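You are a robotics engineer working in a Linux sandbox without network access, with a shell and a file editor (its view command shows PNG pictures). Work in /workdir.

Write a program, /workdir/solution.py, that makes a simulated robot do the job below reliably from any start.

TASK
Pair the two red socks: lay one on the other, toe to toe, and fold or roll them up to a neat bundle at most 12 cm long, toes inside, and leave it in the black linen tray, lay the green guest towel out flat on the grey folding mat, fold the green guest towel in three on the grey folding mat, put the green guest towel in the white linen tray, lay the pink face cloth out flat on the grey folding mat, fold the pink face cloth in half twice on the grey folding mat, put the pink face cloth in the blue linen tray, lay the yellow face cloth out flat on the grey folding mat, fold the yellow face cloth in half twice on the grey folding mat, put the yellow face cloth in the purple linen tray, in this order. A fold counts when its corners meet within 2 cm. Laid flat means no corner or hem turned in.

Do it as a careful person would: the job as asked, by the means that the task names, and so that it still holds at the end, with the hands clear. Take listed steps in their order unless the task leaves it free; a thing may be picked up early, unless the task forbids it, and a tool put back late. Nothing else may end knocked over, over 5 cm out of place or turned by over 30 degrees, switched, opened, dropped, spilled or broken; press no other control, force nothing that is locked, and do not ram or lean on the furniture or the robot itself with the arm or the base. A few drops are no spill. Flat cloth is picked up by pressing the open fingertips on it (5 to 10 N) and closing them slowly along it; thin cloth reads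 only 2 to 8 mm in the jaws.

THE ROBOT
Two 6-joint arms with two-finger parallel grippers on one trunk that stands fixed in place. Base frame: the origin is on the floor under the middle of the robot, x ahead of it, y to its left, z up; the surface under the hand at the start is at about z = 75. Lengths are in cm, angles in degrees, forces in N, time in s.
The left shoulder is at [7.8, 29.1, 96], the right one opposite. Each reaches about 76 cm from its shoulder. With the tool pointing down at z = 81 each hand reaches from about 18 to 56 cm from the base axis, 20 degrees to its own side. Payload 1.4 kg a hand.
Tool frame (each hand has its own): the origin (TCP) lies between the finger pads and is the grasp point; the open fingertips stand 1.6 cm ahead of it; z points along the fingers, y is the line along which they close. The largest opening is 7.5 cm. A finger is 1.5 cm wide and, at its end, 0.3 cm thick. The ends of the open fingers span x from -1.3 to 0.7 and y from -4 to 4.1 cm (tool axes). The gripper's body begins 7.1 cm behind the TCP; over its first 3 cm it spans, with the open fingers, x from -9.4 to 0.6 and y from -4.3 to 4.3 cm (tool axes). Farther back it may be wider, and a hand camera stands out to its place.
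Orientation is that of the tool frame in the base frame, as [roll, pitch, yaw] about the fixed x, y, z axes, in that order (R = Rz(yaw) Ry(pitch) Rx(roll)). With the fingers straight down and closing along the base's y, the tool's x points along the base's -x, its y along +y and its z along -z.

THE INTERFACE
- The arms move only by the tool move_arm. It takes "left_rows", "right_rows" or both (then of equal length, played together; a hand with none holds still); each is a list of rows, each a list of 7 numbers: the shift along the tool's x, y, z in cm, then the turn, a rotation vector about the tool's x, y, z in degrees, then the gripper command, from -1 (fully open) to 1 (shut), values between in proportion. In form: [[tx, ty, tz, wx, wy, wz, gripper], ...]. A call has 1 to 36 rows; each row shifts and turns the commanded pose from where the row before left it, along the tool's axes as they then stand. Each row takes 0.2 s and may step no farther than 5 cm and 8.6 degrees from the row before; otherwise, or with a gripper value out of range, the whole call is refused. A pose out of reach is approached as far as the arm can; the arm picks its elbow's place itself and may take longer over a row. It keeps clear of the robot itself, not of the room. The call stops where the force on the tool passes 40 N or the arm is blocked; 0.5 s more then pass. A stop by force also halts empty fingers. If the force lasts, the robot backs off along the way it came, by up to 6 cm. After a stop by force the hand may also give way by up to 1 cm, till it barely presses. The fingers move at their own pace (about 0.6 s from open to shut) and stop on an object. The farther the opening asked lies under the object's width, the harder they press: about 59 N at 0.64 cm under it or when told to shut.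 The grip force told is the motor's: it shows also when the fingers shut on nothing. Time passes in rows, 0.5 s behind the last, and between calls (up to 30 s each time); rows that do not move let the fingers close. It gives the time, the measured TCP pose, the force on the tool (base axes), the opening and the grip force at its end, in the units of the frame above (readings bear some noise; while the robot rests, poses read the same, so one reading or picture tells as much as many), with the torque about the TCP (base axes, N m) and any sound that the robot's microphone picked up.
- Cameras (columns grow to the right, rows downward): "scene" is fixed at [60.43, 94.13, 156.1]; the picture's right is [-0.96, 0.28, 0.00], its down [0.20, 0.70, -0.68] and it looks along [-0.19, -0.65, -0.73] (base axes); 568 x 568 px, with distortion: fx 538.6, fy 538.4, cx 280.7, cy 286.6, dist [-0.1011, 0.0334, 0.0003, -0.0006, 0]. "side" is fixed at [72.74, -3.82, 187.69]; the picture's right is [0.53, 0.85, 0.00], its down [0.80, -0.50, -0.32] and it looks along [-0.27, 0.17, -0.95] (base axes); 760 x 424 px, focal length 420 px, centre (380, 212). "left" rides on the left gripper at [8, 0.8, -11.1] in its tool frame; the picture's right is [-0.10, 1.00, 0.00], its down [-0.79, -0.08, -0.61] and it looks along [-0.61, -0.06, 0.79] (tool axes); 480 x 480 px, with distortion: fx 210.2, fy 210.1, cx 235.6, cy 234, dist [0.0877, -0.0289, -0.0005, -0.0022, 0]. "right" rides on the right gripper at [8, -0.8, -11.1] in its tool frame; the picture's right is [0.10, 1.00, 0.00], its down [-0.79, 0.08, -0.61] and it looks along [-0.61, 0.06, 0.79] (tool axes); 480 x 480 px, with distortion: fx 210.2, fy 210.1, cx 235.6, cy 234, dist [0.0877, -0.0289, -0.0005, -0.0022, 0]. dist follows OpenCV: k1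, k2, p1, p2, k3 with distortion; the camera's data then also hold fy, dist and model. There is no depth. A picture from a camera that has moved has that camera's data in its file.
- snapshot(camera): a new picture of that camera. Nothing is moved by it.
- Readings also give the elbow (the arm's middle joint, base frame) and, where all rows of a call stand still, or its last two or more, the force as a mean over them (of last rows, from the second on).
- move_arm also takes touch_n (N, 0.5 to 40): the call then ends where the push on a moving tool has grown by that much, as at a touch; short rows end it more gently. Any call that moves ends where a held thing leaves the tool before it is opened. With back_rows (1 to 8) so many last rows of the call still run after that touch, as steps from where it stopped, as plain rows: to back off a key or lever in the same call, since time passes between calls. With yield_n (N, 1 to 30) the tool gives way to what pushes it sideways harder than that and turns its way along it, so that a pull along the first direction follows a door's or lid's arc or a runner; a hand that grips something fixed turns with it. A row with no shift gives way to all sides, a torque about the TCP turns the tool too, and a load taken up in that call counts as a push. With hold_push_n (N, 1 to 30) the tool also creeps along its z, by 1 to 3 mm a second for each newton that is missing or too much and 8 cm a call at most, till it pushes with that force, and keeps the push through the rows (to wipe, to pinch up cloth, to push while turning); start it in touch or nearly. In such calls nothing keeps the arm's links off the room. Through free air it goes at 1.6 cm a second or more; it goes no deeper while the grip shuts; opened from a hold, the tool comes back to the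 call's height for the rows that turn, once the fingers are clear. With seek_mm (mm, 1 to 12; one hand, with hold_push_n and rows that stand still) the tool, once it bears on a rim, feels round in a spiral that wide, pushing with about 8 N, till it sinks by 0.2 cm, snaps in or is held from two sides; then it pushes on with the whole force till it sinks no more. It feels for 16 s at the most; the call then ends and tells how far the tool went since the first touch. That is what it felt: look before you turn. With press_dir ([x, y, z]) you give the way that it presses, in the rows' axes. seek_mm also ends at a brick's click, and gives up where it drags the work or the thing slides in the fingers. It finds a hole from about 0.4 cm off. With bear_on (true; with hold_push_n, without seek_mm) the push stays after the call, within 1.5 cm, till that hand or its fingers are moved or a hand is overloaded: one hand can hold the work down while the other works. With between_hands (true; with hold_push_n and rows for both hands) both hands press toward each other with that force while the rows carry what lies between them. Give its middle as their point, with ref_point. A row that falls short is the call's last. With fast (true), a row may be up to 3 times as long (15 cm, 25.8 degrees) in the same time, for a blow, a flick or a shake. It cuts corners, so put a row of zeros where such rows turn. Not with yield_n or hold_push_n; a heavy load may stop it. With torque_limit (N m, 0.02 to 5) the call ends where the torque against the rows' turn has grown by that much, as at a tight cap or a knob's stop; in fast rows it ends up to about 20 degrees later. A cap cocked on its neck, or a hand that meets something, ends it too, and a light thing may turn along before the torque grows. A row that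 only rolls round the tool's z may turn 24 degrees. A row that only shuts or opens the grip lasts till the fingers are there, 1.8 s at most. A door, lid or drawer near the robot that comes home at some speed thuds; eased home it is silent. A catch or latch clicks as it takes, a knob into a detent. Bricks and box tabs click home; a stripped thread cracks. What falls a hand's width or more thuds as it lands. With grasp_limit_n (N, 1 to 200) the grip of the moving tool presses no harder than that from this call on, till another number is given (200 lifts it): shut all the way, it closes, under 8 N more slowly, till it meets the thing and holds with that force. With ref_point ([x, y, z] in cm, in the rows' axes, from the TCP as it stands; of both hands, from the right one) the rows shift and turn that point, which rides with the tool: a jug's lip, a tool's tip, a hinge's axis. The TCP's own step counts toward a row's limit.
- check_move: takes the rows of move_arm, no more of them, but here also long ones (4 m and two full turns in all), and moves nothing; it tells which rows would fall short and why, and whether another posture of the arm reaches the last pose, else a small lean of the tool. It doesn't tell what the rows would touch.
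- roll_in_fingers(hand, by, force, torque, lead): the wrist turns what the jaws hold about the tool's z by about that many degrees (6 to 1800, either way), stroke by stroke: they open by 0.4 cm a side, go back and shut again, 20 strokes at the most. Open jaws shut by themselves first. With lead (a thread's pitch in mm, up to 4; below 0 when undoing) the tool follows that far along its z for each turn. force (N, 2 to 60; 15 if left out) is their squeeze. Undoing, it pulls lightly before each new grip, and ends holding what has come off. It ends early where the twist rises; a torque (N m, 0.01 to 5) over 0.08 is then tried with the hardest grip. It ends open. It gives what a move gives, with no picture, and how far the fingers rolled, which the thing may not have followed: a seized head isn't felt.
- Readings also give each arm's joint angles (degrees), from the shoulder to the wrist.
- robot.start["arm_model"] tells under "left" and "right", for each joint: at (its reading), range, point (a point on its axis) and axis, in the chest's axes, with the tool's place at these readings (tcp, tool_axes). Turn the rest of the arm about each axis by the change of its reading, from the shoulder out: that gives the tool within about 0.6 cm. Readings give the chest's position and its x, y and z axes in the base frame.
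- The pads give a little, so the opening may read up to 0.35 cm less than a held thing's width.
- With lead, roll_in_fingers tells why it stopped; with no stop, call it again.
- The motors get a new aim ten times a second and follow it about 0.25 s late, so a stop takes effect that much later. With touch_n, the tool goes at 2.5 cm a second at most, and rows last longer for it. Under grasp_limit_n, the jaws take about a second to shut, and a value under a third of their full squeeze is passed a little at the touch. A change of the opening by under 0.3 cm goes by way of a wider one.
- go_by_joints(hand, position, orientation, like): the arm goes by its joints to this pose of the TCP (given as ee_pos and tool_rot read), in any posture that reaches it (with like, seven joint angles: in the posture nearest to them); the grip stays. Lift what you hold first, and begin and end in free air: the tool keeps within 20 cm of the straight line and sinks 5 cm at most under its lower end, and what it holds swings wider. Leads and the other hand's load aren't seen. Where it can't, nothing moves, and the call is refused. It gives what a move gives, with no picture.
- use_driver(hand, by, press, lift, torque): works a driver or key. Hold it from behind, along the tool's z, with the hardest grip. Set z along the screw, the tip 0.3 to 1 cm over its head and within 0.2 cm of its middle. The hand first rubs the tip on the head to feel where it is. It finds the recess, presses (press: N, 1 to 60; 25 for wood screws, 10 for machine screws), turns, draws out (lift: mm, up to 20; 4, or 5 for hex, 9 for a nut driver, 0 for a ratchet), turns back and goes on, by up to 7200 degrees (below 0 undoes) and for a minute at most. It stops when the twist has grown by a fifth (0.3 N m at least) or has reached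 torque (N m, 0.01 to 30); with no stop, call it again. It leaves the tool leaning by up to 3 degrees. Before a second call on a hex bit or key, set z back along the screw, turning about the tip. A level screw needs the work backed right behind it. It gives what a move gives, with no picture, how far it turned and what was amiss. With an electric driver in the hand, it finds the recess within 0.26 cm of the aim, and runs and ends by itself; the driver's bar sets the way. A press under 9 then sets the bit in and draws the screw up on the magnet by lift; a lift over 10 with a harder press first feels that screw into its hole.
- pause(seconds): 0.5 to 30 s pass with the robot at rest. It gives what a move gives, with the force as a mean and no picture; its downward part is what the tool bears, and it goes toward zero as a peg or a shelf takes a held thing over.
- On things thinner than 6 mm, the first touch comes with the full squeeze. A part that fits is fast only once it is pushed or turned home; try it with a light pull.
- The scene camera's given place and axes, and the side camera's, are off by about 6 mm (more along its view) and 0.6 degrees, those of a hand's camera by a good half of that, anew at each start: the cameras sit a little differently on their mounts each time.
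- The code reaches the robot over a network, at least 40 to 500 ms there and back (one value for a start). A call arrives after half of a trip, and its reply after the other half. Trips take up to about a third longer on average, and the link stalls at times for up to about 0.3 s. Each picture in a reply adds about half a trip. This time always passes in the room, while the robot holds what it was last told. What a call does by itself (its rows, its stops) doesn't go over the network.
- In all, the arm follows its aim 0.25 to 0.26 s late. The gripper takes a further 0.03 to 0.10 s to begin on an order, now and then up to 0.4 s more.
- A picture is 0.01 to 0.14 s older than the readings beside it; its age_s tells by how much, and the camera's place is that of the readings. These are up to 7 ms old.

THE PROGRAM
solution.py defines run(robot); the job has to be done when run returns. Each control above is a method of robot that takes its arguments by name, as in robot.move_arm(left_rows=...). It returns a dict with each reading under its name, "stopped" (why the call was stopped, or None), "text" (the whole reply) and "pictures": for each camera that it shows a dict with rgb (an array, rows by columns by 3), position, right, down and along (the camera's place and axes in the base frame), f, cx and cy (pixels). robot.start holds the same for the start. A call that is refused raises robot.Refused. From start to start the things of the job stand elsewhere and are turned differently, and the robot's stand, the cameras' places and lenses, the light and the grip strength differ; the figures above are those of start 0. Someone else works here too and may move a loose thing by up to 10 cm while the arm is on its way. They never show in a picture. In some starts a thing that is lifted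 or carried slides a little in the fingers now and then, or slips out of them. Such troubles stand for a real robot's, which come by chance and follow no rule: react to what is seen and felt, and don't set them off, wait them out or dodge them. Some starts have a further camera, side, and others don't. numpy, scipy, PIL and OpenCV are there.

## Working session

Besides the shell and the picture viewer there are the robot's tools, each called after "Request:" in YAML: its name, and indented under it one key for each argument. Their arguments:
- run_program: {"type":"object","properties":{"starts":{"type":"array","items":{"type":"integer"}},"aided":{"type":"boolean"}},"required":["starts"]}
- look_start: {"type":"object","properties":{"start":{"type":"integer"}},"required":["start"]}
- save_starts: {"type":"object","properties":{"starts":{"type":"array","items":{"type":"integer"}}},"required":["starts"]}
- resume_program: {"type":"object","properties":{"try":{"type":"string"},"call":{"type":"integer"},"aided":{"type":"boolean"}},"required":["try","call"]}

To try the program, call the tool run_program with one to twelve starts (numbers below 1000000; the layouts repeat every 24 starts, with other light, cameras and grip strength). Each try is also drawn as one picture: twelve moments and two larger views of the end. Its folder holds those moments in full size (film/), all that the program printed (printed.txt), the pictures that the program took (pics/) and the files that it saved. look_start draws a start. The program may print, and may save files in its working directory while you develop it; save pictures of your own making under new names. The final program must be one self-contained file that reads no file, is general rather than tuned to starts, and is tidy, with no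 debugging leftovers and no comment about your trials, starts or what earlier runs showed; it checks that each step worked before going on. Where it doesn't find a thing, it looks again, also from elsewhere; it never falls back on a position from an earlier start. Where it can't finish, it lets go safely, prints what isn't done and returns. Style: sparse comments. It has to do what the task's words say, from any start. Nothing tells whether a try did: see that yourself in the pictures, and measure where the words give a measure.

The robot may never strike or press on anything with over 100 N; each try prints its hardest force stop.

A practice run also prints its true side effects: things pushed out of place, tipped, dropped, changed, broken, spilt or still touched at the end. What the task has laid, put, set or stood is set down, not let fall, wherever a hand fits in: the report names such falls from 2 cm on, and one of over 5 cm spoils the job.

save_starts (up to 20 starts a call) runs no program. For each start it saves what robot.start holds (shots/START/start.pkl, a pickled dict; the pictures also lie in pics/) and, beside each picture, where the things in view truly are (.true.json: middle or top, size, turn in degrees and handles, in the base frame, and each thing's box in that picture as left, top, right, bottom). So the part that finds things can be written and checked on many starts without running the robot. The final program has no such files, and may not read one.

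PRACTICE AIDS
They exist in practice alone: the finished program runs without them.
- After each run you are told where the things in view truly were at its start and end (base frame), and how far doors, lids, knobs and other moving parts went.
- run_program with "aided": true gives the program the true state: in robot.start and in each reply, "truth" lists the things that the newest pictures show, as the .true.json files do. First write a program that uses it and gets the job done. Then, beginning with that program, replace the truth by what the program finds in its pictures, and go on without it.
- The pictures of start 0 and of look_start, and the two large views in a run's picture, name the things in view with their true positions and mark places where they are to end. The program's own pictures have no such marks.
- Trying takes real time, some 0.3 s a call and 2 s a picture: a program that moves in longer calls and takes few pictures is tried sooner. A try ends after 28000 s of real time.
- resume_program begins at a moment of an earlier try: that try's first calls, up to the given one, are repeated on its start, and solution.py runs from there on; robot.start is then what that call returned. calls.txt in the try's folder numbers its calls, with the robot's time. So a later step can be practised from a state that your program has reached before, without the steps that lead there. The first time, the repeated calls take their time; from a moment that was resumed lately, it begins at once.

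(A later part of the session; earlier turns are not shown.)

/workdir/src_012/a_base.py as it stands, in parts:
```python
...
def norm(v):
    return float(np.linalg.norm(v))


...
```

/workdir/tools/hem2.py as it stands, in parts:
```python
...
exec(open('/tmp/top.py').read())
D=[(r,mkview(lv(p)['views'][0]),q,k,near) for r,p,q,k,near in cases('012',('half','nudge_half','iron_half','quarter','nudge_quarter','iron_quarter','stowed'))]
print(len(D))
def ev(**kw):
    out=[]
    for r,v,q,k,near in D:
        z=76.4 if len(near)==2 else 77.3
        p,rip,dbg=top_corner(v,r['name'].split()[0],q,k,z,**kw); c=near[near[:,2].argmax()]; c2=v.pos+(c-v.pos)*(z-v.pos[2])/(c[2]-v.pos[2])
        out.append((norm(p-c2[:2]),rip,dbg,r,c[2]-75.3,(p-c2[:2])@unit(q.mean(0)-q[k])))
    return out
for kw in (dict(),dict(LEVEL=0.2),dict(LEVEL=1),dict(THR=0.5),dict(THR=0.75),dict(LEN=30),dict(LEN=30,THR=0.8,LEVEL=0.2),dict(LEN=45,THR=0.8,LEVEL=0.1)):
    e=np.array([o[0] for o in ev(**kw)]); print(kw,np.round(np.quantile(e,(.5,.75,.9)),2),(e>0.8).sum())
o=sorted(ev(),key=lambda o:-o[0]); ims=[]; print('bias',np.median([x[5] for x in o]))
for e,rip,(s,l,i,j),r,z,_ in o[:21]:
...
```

View /workdir/view/a.png

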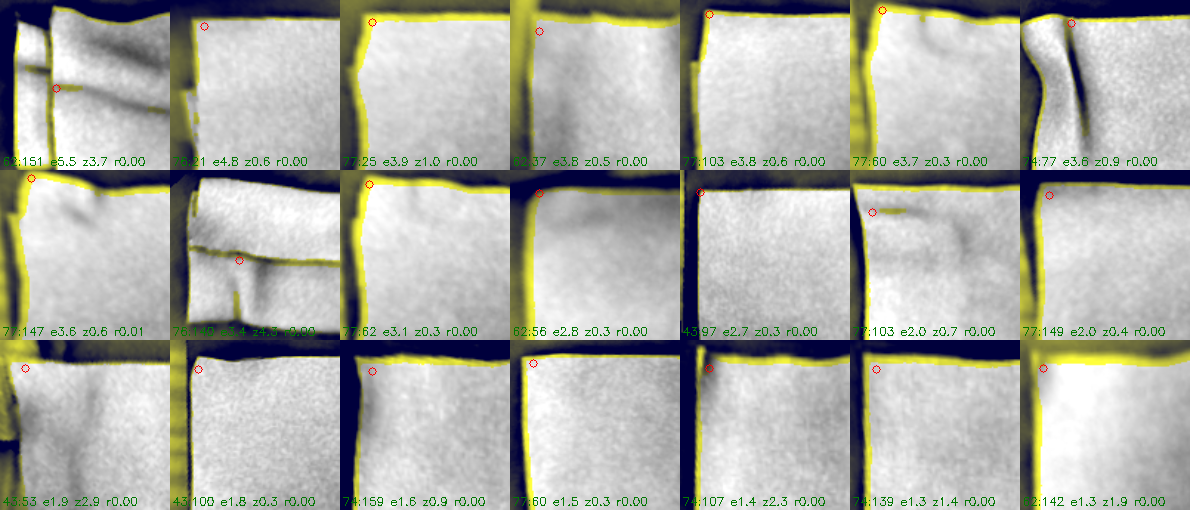

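```bash
cd /workdir/tools; export OMP_NUM_THREADS=1; python3 - <<'E'
s=open('hem2.py').read()
s=s.replace("c=near[near[:,2].argmax()];","c=topof(r,near);").replace("def ev(","""HALF={}
def topof(r,near):
    C=np.array(r['C'])
    if r['what']=='half': HALF[r['no']]=np.linalg.norm(C-np.array(r['C0']),axis=1)>12
    if len(near)==2: return [c for c,m in zip(C,HALF[r['no']]) if m and np.abs(near-c).sum(1).min()<1e-6][0]
    return near[near[:,2].argmax()]
def ev(""").replace(",'stowed'))]","))]")
s=s.replace("for kw in (dict(),","for kw in (dict(),dict(THR=0.85,LEN=30,LEVEL=0.1),dict(THR=0.85,LEN=25,LEVEL=0.3),dict(THR=0.75,LEN=30,LEVEL=0.4),").replace("o=sorted(ev(),","o=sorted(ev(LEN=30,THR=0.8,LEVEL=0.2),").replace("o[:21]","o[:14]")
open('hem2.py','w').write(s)
E
python3 hem2.py
```

```text
105
{} [0.48 0.85 1.2 ] 27
{'THR': 0.85, 'LEN': 30, 'LEVEL': 0.1} [0.38 0.58 1.  ] 17
{'THR': 0.85, 'LEN': 25, 'LEVEL': 0.3} [0.38 0.63 0.99] 19
{'THR': 0.75, 'LEN': 30, 'LEVEL': 0.4} [0.42 0.62 1.  ] 16
{'LEVEL': 0.2} [0.56 0.91 1.28] 33
{'LEVEL': 1} [0.5  0.76 1.18] 24
{'THR': 0.5} [0.75 1.16 3.74] 52
{'THR': 0.75} [0.46 0.62 0.97] 17
{'LEN': 30} [0.5  1.17 4.55] 36
{'LEN': 30, 'THR': 0.8, 'LEVEL': 0.2} [0.37 0.59 1.01] 17
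{'LEN': 45, 'THR': 0.8, 'LEVEL': 0.1} [0.43 0.61 0.99] 18
bias 0.15534458285822675
```

View /workdir/view/a.png

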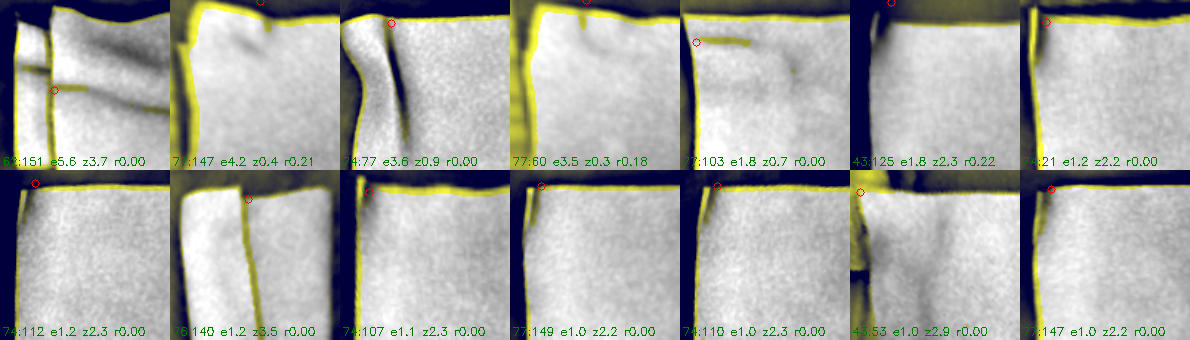

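```bash
cd /workdir; wc -l src/*.py; cat mk.sh mkx.sh; cat src/a_base.py src/b_view.py src/c_world.py
```

```text
   159 src/a_base.py
   119 src/b_view.py
   109 src/c_world.py
   228 src/d_rig.py
   102 src/dev.py
   227 src/e_see.py
   290 src/f_hands.py
   171 src/g_cloth.py
   280 src/h_fold.py
   152 src/i_socks.py
    19 src/j_job.py
    19 src/x_base.py
    68 src/x_dev.py
    70 src/x_e1.py
   100 src/x_e2.py
    31 src/x_map.py
    30 src/x_map2.py
    83 src/x_prim.py
    19 src/x_res.py
     1 src/x_states.py
    45 src/x_t.py
  2322 total
#!/bin/bash
/workdir/build.sh a_base b_view c_world d_rig e_see f_hands g_cloth h_fold i_socks j_job dev ${1:-x_dev}
#!/bin/bash
cd /workdir; python3 - <<'P'
import glob,zlib,base64,os
open('src/x_states.py','w').write('STATES=%r\n'%{int(os.path.basename(f)[:-4]):base64.b64encode(zlib.compress(open(f,'rb').read())).decode() for f in glob.glob('states/*.pkl')})
P
./build.sh a_base b_view c_world d_rig e_see f_hands g_cloth h_fold i_socks j_job dev x_states x_base ${1:-x_t}
import functools
import itertools
import math
import re

import cv2
import numpy as np
from scipy import ndimage, spatial
from scipy.spatial.transform import Rotation

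HANDS = ("left", "right")
SIDE = {"left": 1.0, "right": -1.0}
UP = np.array([0.0, 0.0, 1.0])
OPEN, SHUT = -1.0, 1.0


class Failed(Exception):
    """The job can't be finished."""


class Upset(Exception):
    """The piece didn't come out as it should and has to be begun again."""


# ---------------------------------------------------------------- geometry

def vec(*a):
    return np.array(a, float)


def norm(v):
    return float(np.linalg.norm(v))


def unit(v):
    return np.asarray(v, float) / (norm(v) + 1e-12)


def at(xy, z):
    return vec(xy[0], xy[1], z)


def perp(v):
    return vec(-v[1], v[0])


def heading(v):
    return math.degrees(math.atan2(v[1], v[0]))


def toward(deg):
    return vec(math.cos(math.radians(deg)), math.sin(math.radians(deg)))


def wrap(deg, period=360.0):
    return (deg + period / 2) % period - period / 2


def rot(rotvec_deg):
    return cv2.Rodrigues(np.radians(np.asarray(rotvec_deg, float)))[0]


def rotvec(R):
    return np.degrees(Rotation.from_matrix(R).as_rotvec())


def tool_frame(yaw, lean=0.0):
    """Fingers down, camera looking along `yaw`; `lean` swings the fingers that way."""
    angles = np.stack(np.broadcast_arrays(yaw, -np.asarray(lean)), -1)
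    return Rotation.from_euler("ZY", angles, degrees=True).as_matrix() * [-1, 1, -1]


def tipped(way, deg):
    """The turn that swings fingers that point down by `deg` toward the level direction `way`."""
    return Rotation.from_rotvec(raised(np.asarray(way)[..., ::-1] * [deg, -deg], 0.0), degrees=True).as_matrix()


def raised(pts, z):
    pts = np.asarray(pts, float)
    return np.concatenate([pts[..., :2], np.full(pts.shape[:-1] + (1,), z)], -1)


def rectangle(centre, yaw, size):
    u, v = toward(yaw) * size[0] / 2, toward(yaw + 90) * size[1] / 2
    return np.array([u + v, v - u, -u - v, u - v]) + centre


# ---------------------------------------------------------------- arm

SHOULDER_Z, UPPER, FORE, WRIST, FINGER, CRANK, TIP = 96.0, 26.4, (24.5, 6.0), 7.4, 16.63, 4.4, 1.6
LIMITS = np.array([[-145, 170], [-85, 115], [31, 172], [-85, 85], [5, 175], [-114, 114]], float)
PLATE = vec(15.4, 41.5, 85.5)  # how far the robot's base plate reaches in x, y and z

# the hand as balls in tool axes: place, radius toward the robot's body, radius toward the other arm, lowest height
HAND_BALLS = np.array([(x, s * y, *rest) for x, y, *rest in (
    (0, 2.5, 0.5, 2.7, 1.7, 70), (-1, 3.5, -4, 4.0, 2.0, 77.3),
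    (-1.8, 3.5, -8.6, 3.3, 1.7, 79.5), (-7, 3.5, -8.6, 4.7, 1.7, 79.5)) for s in (1, -1)]
    + [(-4.4, 0, -13, 4.2, 3.5, 81), (3, 0, -12, 2.4, 2.0, 79.5), (8, 0, -11.5, 2.9, 2.2, 79.7)])
LINK_RADII = (5.0, 4.8, 5.9, 3.8, 4.0, 5.0, 7.2, 5.2, 5.8, 4.8)
OUTER_RADII, RADII = np.r_[HAND_BALLS[:, 3], LINK_RADII], np.r_[HAND_BALLS[:, 4], LINK_RADII]


def arm_base(hand):
    return vec(6.0, 30.0 * SIDE[hand])


def forward(hand, q):
    """TCP, tool axes and the centres of the arm's balls, for one set of joint angles or many."""
    s, j = SIDE[hand], np.radians(q).T[..., None]
    az, lift, pitch = -s * j[0], j[1] + j[2] - math.pi / 2, j[1] + j[2] + j[3] - math.pi / 2
    out = np.concatenate([np.cos(az), np.sin(az), 0 * az], -1)
    shoulder = at(arm_base(hand), SHOULDER_Z) + 2 * out
    elbow = shoulder + UPPER * (np.sin(j[1]) * out + np.cos(j[1]) * UP)
    wrist = elbow + np.cos(lift) * (FORE[0] * out + FORE[1] * UP) + np.sin(lift) * (FORE[1] * out - FORE[0] * UP)
    centre = wrist + WRIST * (np.cos(pitch) * out - np.sin(pitch) * UP)
    R = (Rotation.from_euler("ZYZ", np.concatenate([az, pitch, s * (j[4] - math.pi / 2)], -1))
         * Rotation.from_euler("XY", np.concatenate([-s * j[5], 0 * az + math.pi / 2], -1))).as_matrix()
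    p = centre + R @ vec(CRANK, 0, FINGER)
    links = ([centre, centre + 4.5 * (np.sin(pitch) * out + np.cos(pitch) * UP)]
             + [wrist + t * (elbow - wrist) for t in (0, 0.25, 0.5, 0.75, 1)]
             + [shoulder + t * (elbow - shoulder) for t in (0.75, 0.25, 0.5)])
    return p, R, np.concatenate([p[..., None, :] + HAND_BALLS[:, :3] @ R.swapaxes(-1, -2), np.stack(links, -2)], -2)


def inverse(hand, p, R):
    """Joint angles with the elbow up, for one pose or many; beyond the arm's length the elbow overstretches."""
    s, fore = SIDE[hand], math.hypot(*FORE)
    (yx, yy, yz), (zx, zy, zz) = R[..., 1].T, R[..., 2].T
    cx, cy, cz = (p - FINGER * R[..., 2] - CRANK * R[..., 0] - at(arm_base(hand), SHOULDER_Z)).T
    az = np.arctan2(cy, cx)
    ca, sa = np.cos(az), np.sin(az)
    pitch, swing = np.arctan2(-zz, zx * ca + zy * sa), np.arcsin(0.999999 * (zy * ca - zx * sa))
    cp, sp = np.cos(pitch), np.sin(pitch)
    r, h = np.hypot(cx, cy) - 2.0 - WRIST * cp, cz + WRIST * sp
    far = np.hypot(r, h)
    d = np.minimum(np.maximum(far, 2.0), UPPER + fore - 1e-3)
    q2 = np.arctan2(r, h) - np.arccos((UPPER ** 2 + d * d - fore ** 2) / (2 * UPPER * d))
    q3 = np.arccos((d * d - UPPER ** 2 - fore ** 2) / (2 * UPPER * fore)) + math.atan2(FORE[1], FORE[0])
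    out = yx * ca + yy * sa
    roll = np.arctan2(out * sp + yz * cp, (yy * ca - yx * sa) * np.cos(swing) - (out * cp - yz * sp) * np.sin(swing))
    return np.degrees([-s * az, q2, q3 - 0.1 * (far - d), pitch - q2 - q3 + math.pi / 2,
                       math.pi / 2 + s * swing, -s * roll]).T


def body_gap(hand, pts):
    """Room left between the hand and the robot's plate, its mast or the upper arm."""
    own = pts[:, :len(HAND_BALLS)]
    over = np.abs(own) - PLATE
    gaps = [np.linalg.norm(np.maximum(over, 0), axis=-1) + np.minimum(over.max(-1), 0),
            np.linalg.norm(own[..., :2], axis=-1) - 5.0,
            np.linalg.norm(own - pts[:, -1:], axis=-1) - 4.5,
            np.linalg.norm(own - at(arm_base(hand), SHOULDER_Z - 2), axis=-1) - 6.0]
    return (np.min(gaps, 0) - HAND_BALLS[:, 3]).min(1)


def arm_gaps(a, b):
    """Room between the arms, for every pose of one with every pose of the other."""
    d = spatial.distance.cdist(a.reshape(-1, 3), b.reshape(-1, 3)).reshape(len(a), len(RADII), len(b), len(RADII))
    return ((d - RADII[:, None, None]).min(1) - RADII).min(-1)
# ---------------------------------------------------------------- pictures

TABLE_Z, MAT_Z, RIM_Z = 75.0, 75.3, 78.0
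MAT_SIZE = (34.0, 43.0)

# log(R/G), log(B/G) against the grey of the mat
TINTS = {"grey": (0.0, 0.0), "wood": (0.17, -0.30), "red": (0.85, -0.10), "green": (-0.36, -0.30),
         "pink": (0.43, 0.05), "yellow": (0.17, -0.76), "blue": (-0.28, 0.27), "purple": (0.21, 0.43)}
TINT_NAMES = list(TINTS)
TINT_TABLE = np.array(list(TINTS.values()), np.float32)
CLOTH_COLOURS = ("red", "green", "pink", "yellow")
# how well a log brightness, taken against the mat's, suits each kind of grey
GREYS = {"black": ((-0.45, -0.1), (1, -1)), "white": ((-1.0, -0.4, 0.0, 0.4), (-1, 0, 0.3, 1)),
         "grey": ((-0.7, -0.4, 0.25, 0.5), (-0.6, 1, 1, -0.6))}

# outlines of the two open fingers about their tips, in the left camera's picture
FINGER_OUTLINES = (((-23.6, 33.6), (-7.6, 10.8), (0, 0), (3.6, 4.8), (5, 17), (4.8, 40)),
                   ((-0.8, 37.6), (-2.8, 7.6), (0, 0), (7.2, 7.6), (17, 23.6), (33, 36)))
FINGERTIPS = np.array([[0.75, -3.92, 1.6], [0.75, 3.92, 1.6]])


def sample(img, uv, outside=0.0):
    uv = np.asarray(uv, np.float32)
    flat = uv if uv.ndim == 3 else uv.reshape(1, -1, 2)
    out = cv2.remap(img, flat, None, cv2.INTER_LINEAR, borderValue=(outside,) * 4)
    return out.reshape(uv.shape[:-1] + img.shape[2:])


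def nearest_tint(ch):
    d = ((ch[..., None, :2] - TINT_TABLE) ** 2).sum(-1)
    return d.argmin(-1), np.sqrt(d.min(-1))


class View:
    """A picture with its camera; R's columns are the picture's right, down and along."""

    def __init__(self, name, pic):
        self.name, self.rgb = name, np.ascontiguousarray(pic["rgb"])
        self.pos = np.array(pic["position"], float)
        u, _, vt = np.linalg.svd(np.array([pic["right"], pic["down"], pic["along"]], float).T)
        self.R = u @ vt
        self.K = np.array([[pic["f"], 0, pic["cx"]], [0, pic.get("fy", pic["f"]), pic["cy"]], [0, 0, 1]], float)
        self.dist = np.array(pic.get("dist", np.zeros(5)), float)
        a = np.log(cv2.GaussianBlur(self.rgb.astype(np.float32), (0, 0), 0.7) + 4)
        self.ch = np.dstack([a[..., 0] - a[..., 1], a[..., 2] - a[..., 1], a[..., 1]])
        self.free = np.ones(self.rgb.shape[:2], np.float32)

    def project(self, pts):
        c = (np.asarray(pts, float) - self.pos) @ self.R
        depth = np.maximum(c[..., 2], 1e-3)
        x, y = c[..., 0] / depth, c[..., 1] / depth
        r2 = x * x + y * y
        k1, k2, p1, p2, k3 = self.dist
        f = 1 + r2 * (k1 + r2 * (k2 + r2 * k3))
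        u = self.K[0, 0] * (x * f + 2 * p1 * x * y + p2 * (r2 + 2 * x * x)) + self.K[0, 2]
        v = self.K[1, 1] * (y * f + p1 * (r2 + 2 * y * y) + 2 * p2 * x * y) + self.K[1, 2]
        return np.where((r2 < 2.6)[..., None], np.stack([u, v], -1), -1e4)

    def ideal(self, uv):
        n = cv2.undistortPoints(np.asarray(uv, float).reshape(-1, 1, 2), self.K, self.dist).reshape(-1, 2)
        return np.c_[n, np.ones(len(n))]

    def on_plane(self, uv, z):
        d = self.ideal(uv) @ self.R.T
        return self.pos + d * ((z - self.pos[2]) / np.minimum(d[:, 2], -1e-3))[:, None]

    def balance(self, cast, places):
        """Takes colour cast and exposure out, judged by the mat and the wood around it; returns them."""
        uv = self.project(places)
        s = sample(self.ch, uv)[sample(self.free, uv) > 0.99]
        s = s[s[:, 2] > 3.5]
        for reach in (0.2, 0.12, 0.08):
            kind, off = nearest_tint(s - cast)
            good = (kind < 2) & (off < reach)
            if good.sum() > 30:
                cast = np.median(s[good] - np.c_[TINT_TABLE[kind[good]], 0.15 * kind[good]], 0)
        self.ch -= cast
        return cast

    def fingertips(self, guesses):
        """Where the open fingers' tips stand in a hand's picture."""
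        img, found = np.log(cv2.GaussianBlur(self.rgb.astype(np.float32), (0, 0), 0.7) + 8), []
        outlines = np.array(FINGER_OUTLINES, float)
        if self.name == "right":
            outlines = outlines[::-1, ::-1] * [-1, 1]
        shifts = np.mgrid[-14:14.1:0.5, -12:12.1:0.5].reshape(2, -1).T
        for guess, outline in zip(guesses, outlines):
            score = np.zeros(len(shifts))
            for a, b in zip(outline, outline[1:]):
                out = -perp(unit(b - a)) * 1.8
                pts = guess + shifts[:, None] + np.linspace(a, b, 6)[1:-1]
                step = np.linalg.norm(sample(img, pts + out) - sample(img, pts - out), axis=-1)
                score += np.minimum(step, 0.9).sum(1)
            found.append(guess + shifts[score.argmax()])
        return np.array(found)

    def mat_edges(self, corners, reach):
        """Rows (side, ideal ray) where grey turns to wood within `reach` pixels of the mat's outline."""
        found, steps = [], np.arange(-reach - 6, reach + 7.0)
        for k in range(4):
            a, b = corners[k], corners[(k + 1) % 4]
            pts, along = np.linspace(a, b, 34)[2:-2], unit(b - a)
            uv = self.project(pts)
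            t = self.project(pts + 0.1 * along) - uv
            n = np.c_[-t[:, 1], t[:, 0]] / (np.linalg.norm(t, axis=1)[:, None] + 1e-9)
            n *= np.sign(((self.project(pts - 0.1 * at(perp(along), 0)) - uv) * n).sum(1))[:, None]
            grid = uv[:, None] + steps[None, :, None] * n[:, None]
            s, free = sample(self.ch, grid), sample(self.free, grid) > 0.99
            w, off = (s[..., 0] * 0.17 - s[..., 1] * 0.3) / 0.119, np.abs(s[..., 0] * 0.3 + s[..., 1] * 0.17) / 0.345
            grey = free & (np.abs(w) < 0.4) & (off < 0.08) & (np.abs(s[..., 2] + 0.15) < 0.7)
            wood = free & (w > 0.55) & (w < 1.6) & (off < 0.1) & (s[..., 2] > -1.0)
            hit = (w[:, 6:-6] < 0.5) & (w[:, 7:-5] >= 0.5) & wood[:, 8:-4] & wood[:, 9:-3]
            for j in range(5):
                hit &= grey[:, j:j - 12]
            for i in np.flatnonzero(hit.any(1)):
                j = 6 + min(np.flatnonzero(hit[i]), key=lambda j: abs(steps[j + 6]))
                found.append([k, *(uv[i] + n[i] * (steps[j] + (0.5 - w[i, j]) / (w[i, j + 1] - w[i, j])))])
        found = np.array(found).reshape(-1, 3)
        return np.c_[found[:, 0], self.ideal(found[:, 1:])] if len(found) else np.zeros((0, 4))
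# ---------------------------------------------------------------- calibration

PLAIN_CAST = vec(0.0, 0.0, 4.4)


class World:
    """Running estimate of the mat's place and of how joints and cameras differ from their readings."""

    SLOT = {"left": 3, "right": 18, "scene": 33, "side": 39}

    def __init__(self):
        arm = [1, 1, 1, 3, 2.5, 2.5] + [0.8, 1.2, 0.8] + [0.3] * 3 + [0.35] * 3
        fixed = [0.6] * 3 + [0.5] * 3
        self.x = np.zeros(45)
        self.info = np.diag(1 / np.array([4, 4, 4] + arm * 2 + fixed * 2, float) ** 2)
        self.cast, self.fixed = {}, set()

    def mat(self, x=None, shrink=0.0):
        x = self.x if x is None else x
        return rectangle(x[:2], x[2], np.array(MAT_SIZE) - 2 * shrink)

    def bias(self, hand, q, x=None):
        x = (self.x if x is None else x)[self.SLOT[hand]:]
        j = np.radians(q).T
        a, b, c = j[1], j[1] + j[2] - math.radians(104), j[1] + j[2] + j[3] - math.pi / 2
        load = [0.8 * np.sin(a) + 0.5 * np.cos(b) - 0.6, np.cos(b) + 0.3 * np.cos(c) - 0.9, np.cos(c)]
        d = np.zeros_like(q) + x[:6]
        d[..., 1:4] += x[6:9] * np.array(load).T
        return d

    def true_pose(self, hand, read, x=None):
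        q = inverse(hand, *read)
        return forward(hand, q + self.bias(hand, q, x))[:2]

    def read_joints(self, hand, p, R):
        q = inverse(hand, p, R)
        return q - self.bias(hand, q - self.bias(hand, q))

    def camera(self, name, given, read, x):
        """True place and axes of a camera; x may end in six numbers for this picture's own error."""
        i = self.SLOT[name]
        if name not in HANDS:
            return given[0] + x[i:i + 3], rot(x[i + 3:i + 6]) @ given[1]
        p, R = self.true_pose(name, read, x)
        if len(x) > 45:
            p, R = p + x[45:48], rot(x[48:51]) @ R
        return (p + R @ (read[1].T @ (given[0] - read[0]) + x[i + 9:i + 12]),
                R @ rot(x[i + 12:i + 15]) @ read[1].T @ given[1])

    def place(self, view, read=None, tips=False, own=True):
        """Puts the picture's camera where it truly is, and learns from it."""
        name, given = view.name, (view.pos, view.R)
        view.pos, view.R = self.camera(name, given, read, self.x)
        spread = (np.mgrid[-16:32:1.5, -30:30:1.5].reshape(2, -1).T @ rot([0, 0, self.x[2]])[:2, :2].T) + self.x[:2]
        first = name not in self.cast
        self.cast[name] = view.balance(self.cast.get(name, PLAIN_CAST), raised(spread, MAT_Z))
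        if name in self.fixed:
            return view
        seen = None
        if tips:
            guess = (FINGERTIPS @ read[1].T + read[0] - given[0]) @ given[1] @ view.R.T + view.pos
            seen = view.ideal(view.fingertips(view.project(guess)))[:, :2]
        own_info = np.diag(1 / np.array([0.25] * 3 + [0.45] * 3) ** 2)
        prior, x0 = np.block([[self.info, np.zeros((45, 6))], [np.zeros((6, 45)), own_info]]), np.r_[self.x, np.zeros(6)]
        i = self.SLOT[name]
        used = [0, 1, 2] + (list(range(i, i + 15)) + list(range(45, 51)) if name in HANDS else list(range(i, i + 6)))
        f, x = view.K[0, 0], x0.copy()

        def misfit(x, edges):
            pos, R = self.camera(name, given, read, x)
            c = raised(self.mat(x), MAT_Z) - pos
            n = (np.cross(c, np.roll(c, -1, 0)) @ R)[edges[:, 0].astype(int)]
            r = f * (n * edges[:, 1:]).sum(1) / np.linalg.norm(n[:, :2], axis=1) / 1.5
            if seen is None:
                return r
            mount = x[i + 9:i + 15]
            c = (FINGERTIPS - read[1].T @ (given[0] - read[0]) - mount[:3]) @ rot(mount[3:]) @ read[1].T @ given[1]
            return np.r_[r, f * (c[:, :2] / c[:, 2:] - seen).ravel() / 1.2]

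        H = prior
        for reach, scales in ((38 if first else 14, (20, 6, 2)), (5, (1, 1))):
            edges = view.mat_edges(raised(self.mat(x), MAT_Z), reach)
            if len(edges) < 8:
                break
            for scale in scales:
                r = misfit(x, edges)
                J = np.zeros((len(r), 51))
                for k in used:
                    J[:, k] = (misfit(x + 1e-3 * np.eye(51)[k], edges) - r) / 1e-3
                w = 1 / (1 + (r / scale) ** 2)
                H = prior + J.T @ (J * w[:, None])
                x = x - np.linalg.solve(H, J.T @ (w * r) + prior @ (x - x0))
            view.pos, view.R = self.camera(name, given, read, x)
        view.edges = np.bincount(edges[:, 0].astype(int), minlength=4)
        self.x = x[:45]
        self.info = H[:45, :45] - H[:45, 45:] @ np.linalg.solve(H[45:, 45:], H[45:, :45])
        view.pos, view.R = self.camera(name, given, read, x if own else self.x)
        if name not in HANDS and (view.edges > 6).sum() >= 3:
            self.fixed.add(name)
        return view

    def find_mat(self, views):
        """First guess at the mat: the grey rectangle that has wood around it."""
        for view in views:
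            view.balance(PLAIN_CAST, raised(np.mgrid[20:70:2, -45:45:2].reshape(2, -1).T, MAT_Z))
        patch = Patch(views, "grey", vec(40, 0), 70, MAT_Z, 0.5)
        score, place, yaw = patch.fit_rectangle(MAT_SIZE, range(-20, 21, 2), 0.4)
        self.x[:3] = *place, yaw
        return score
```

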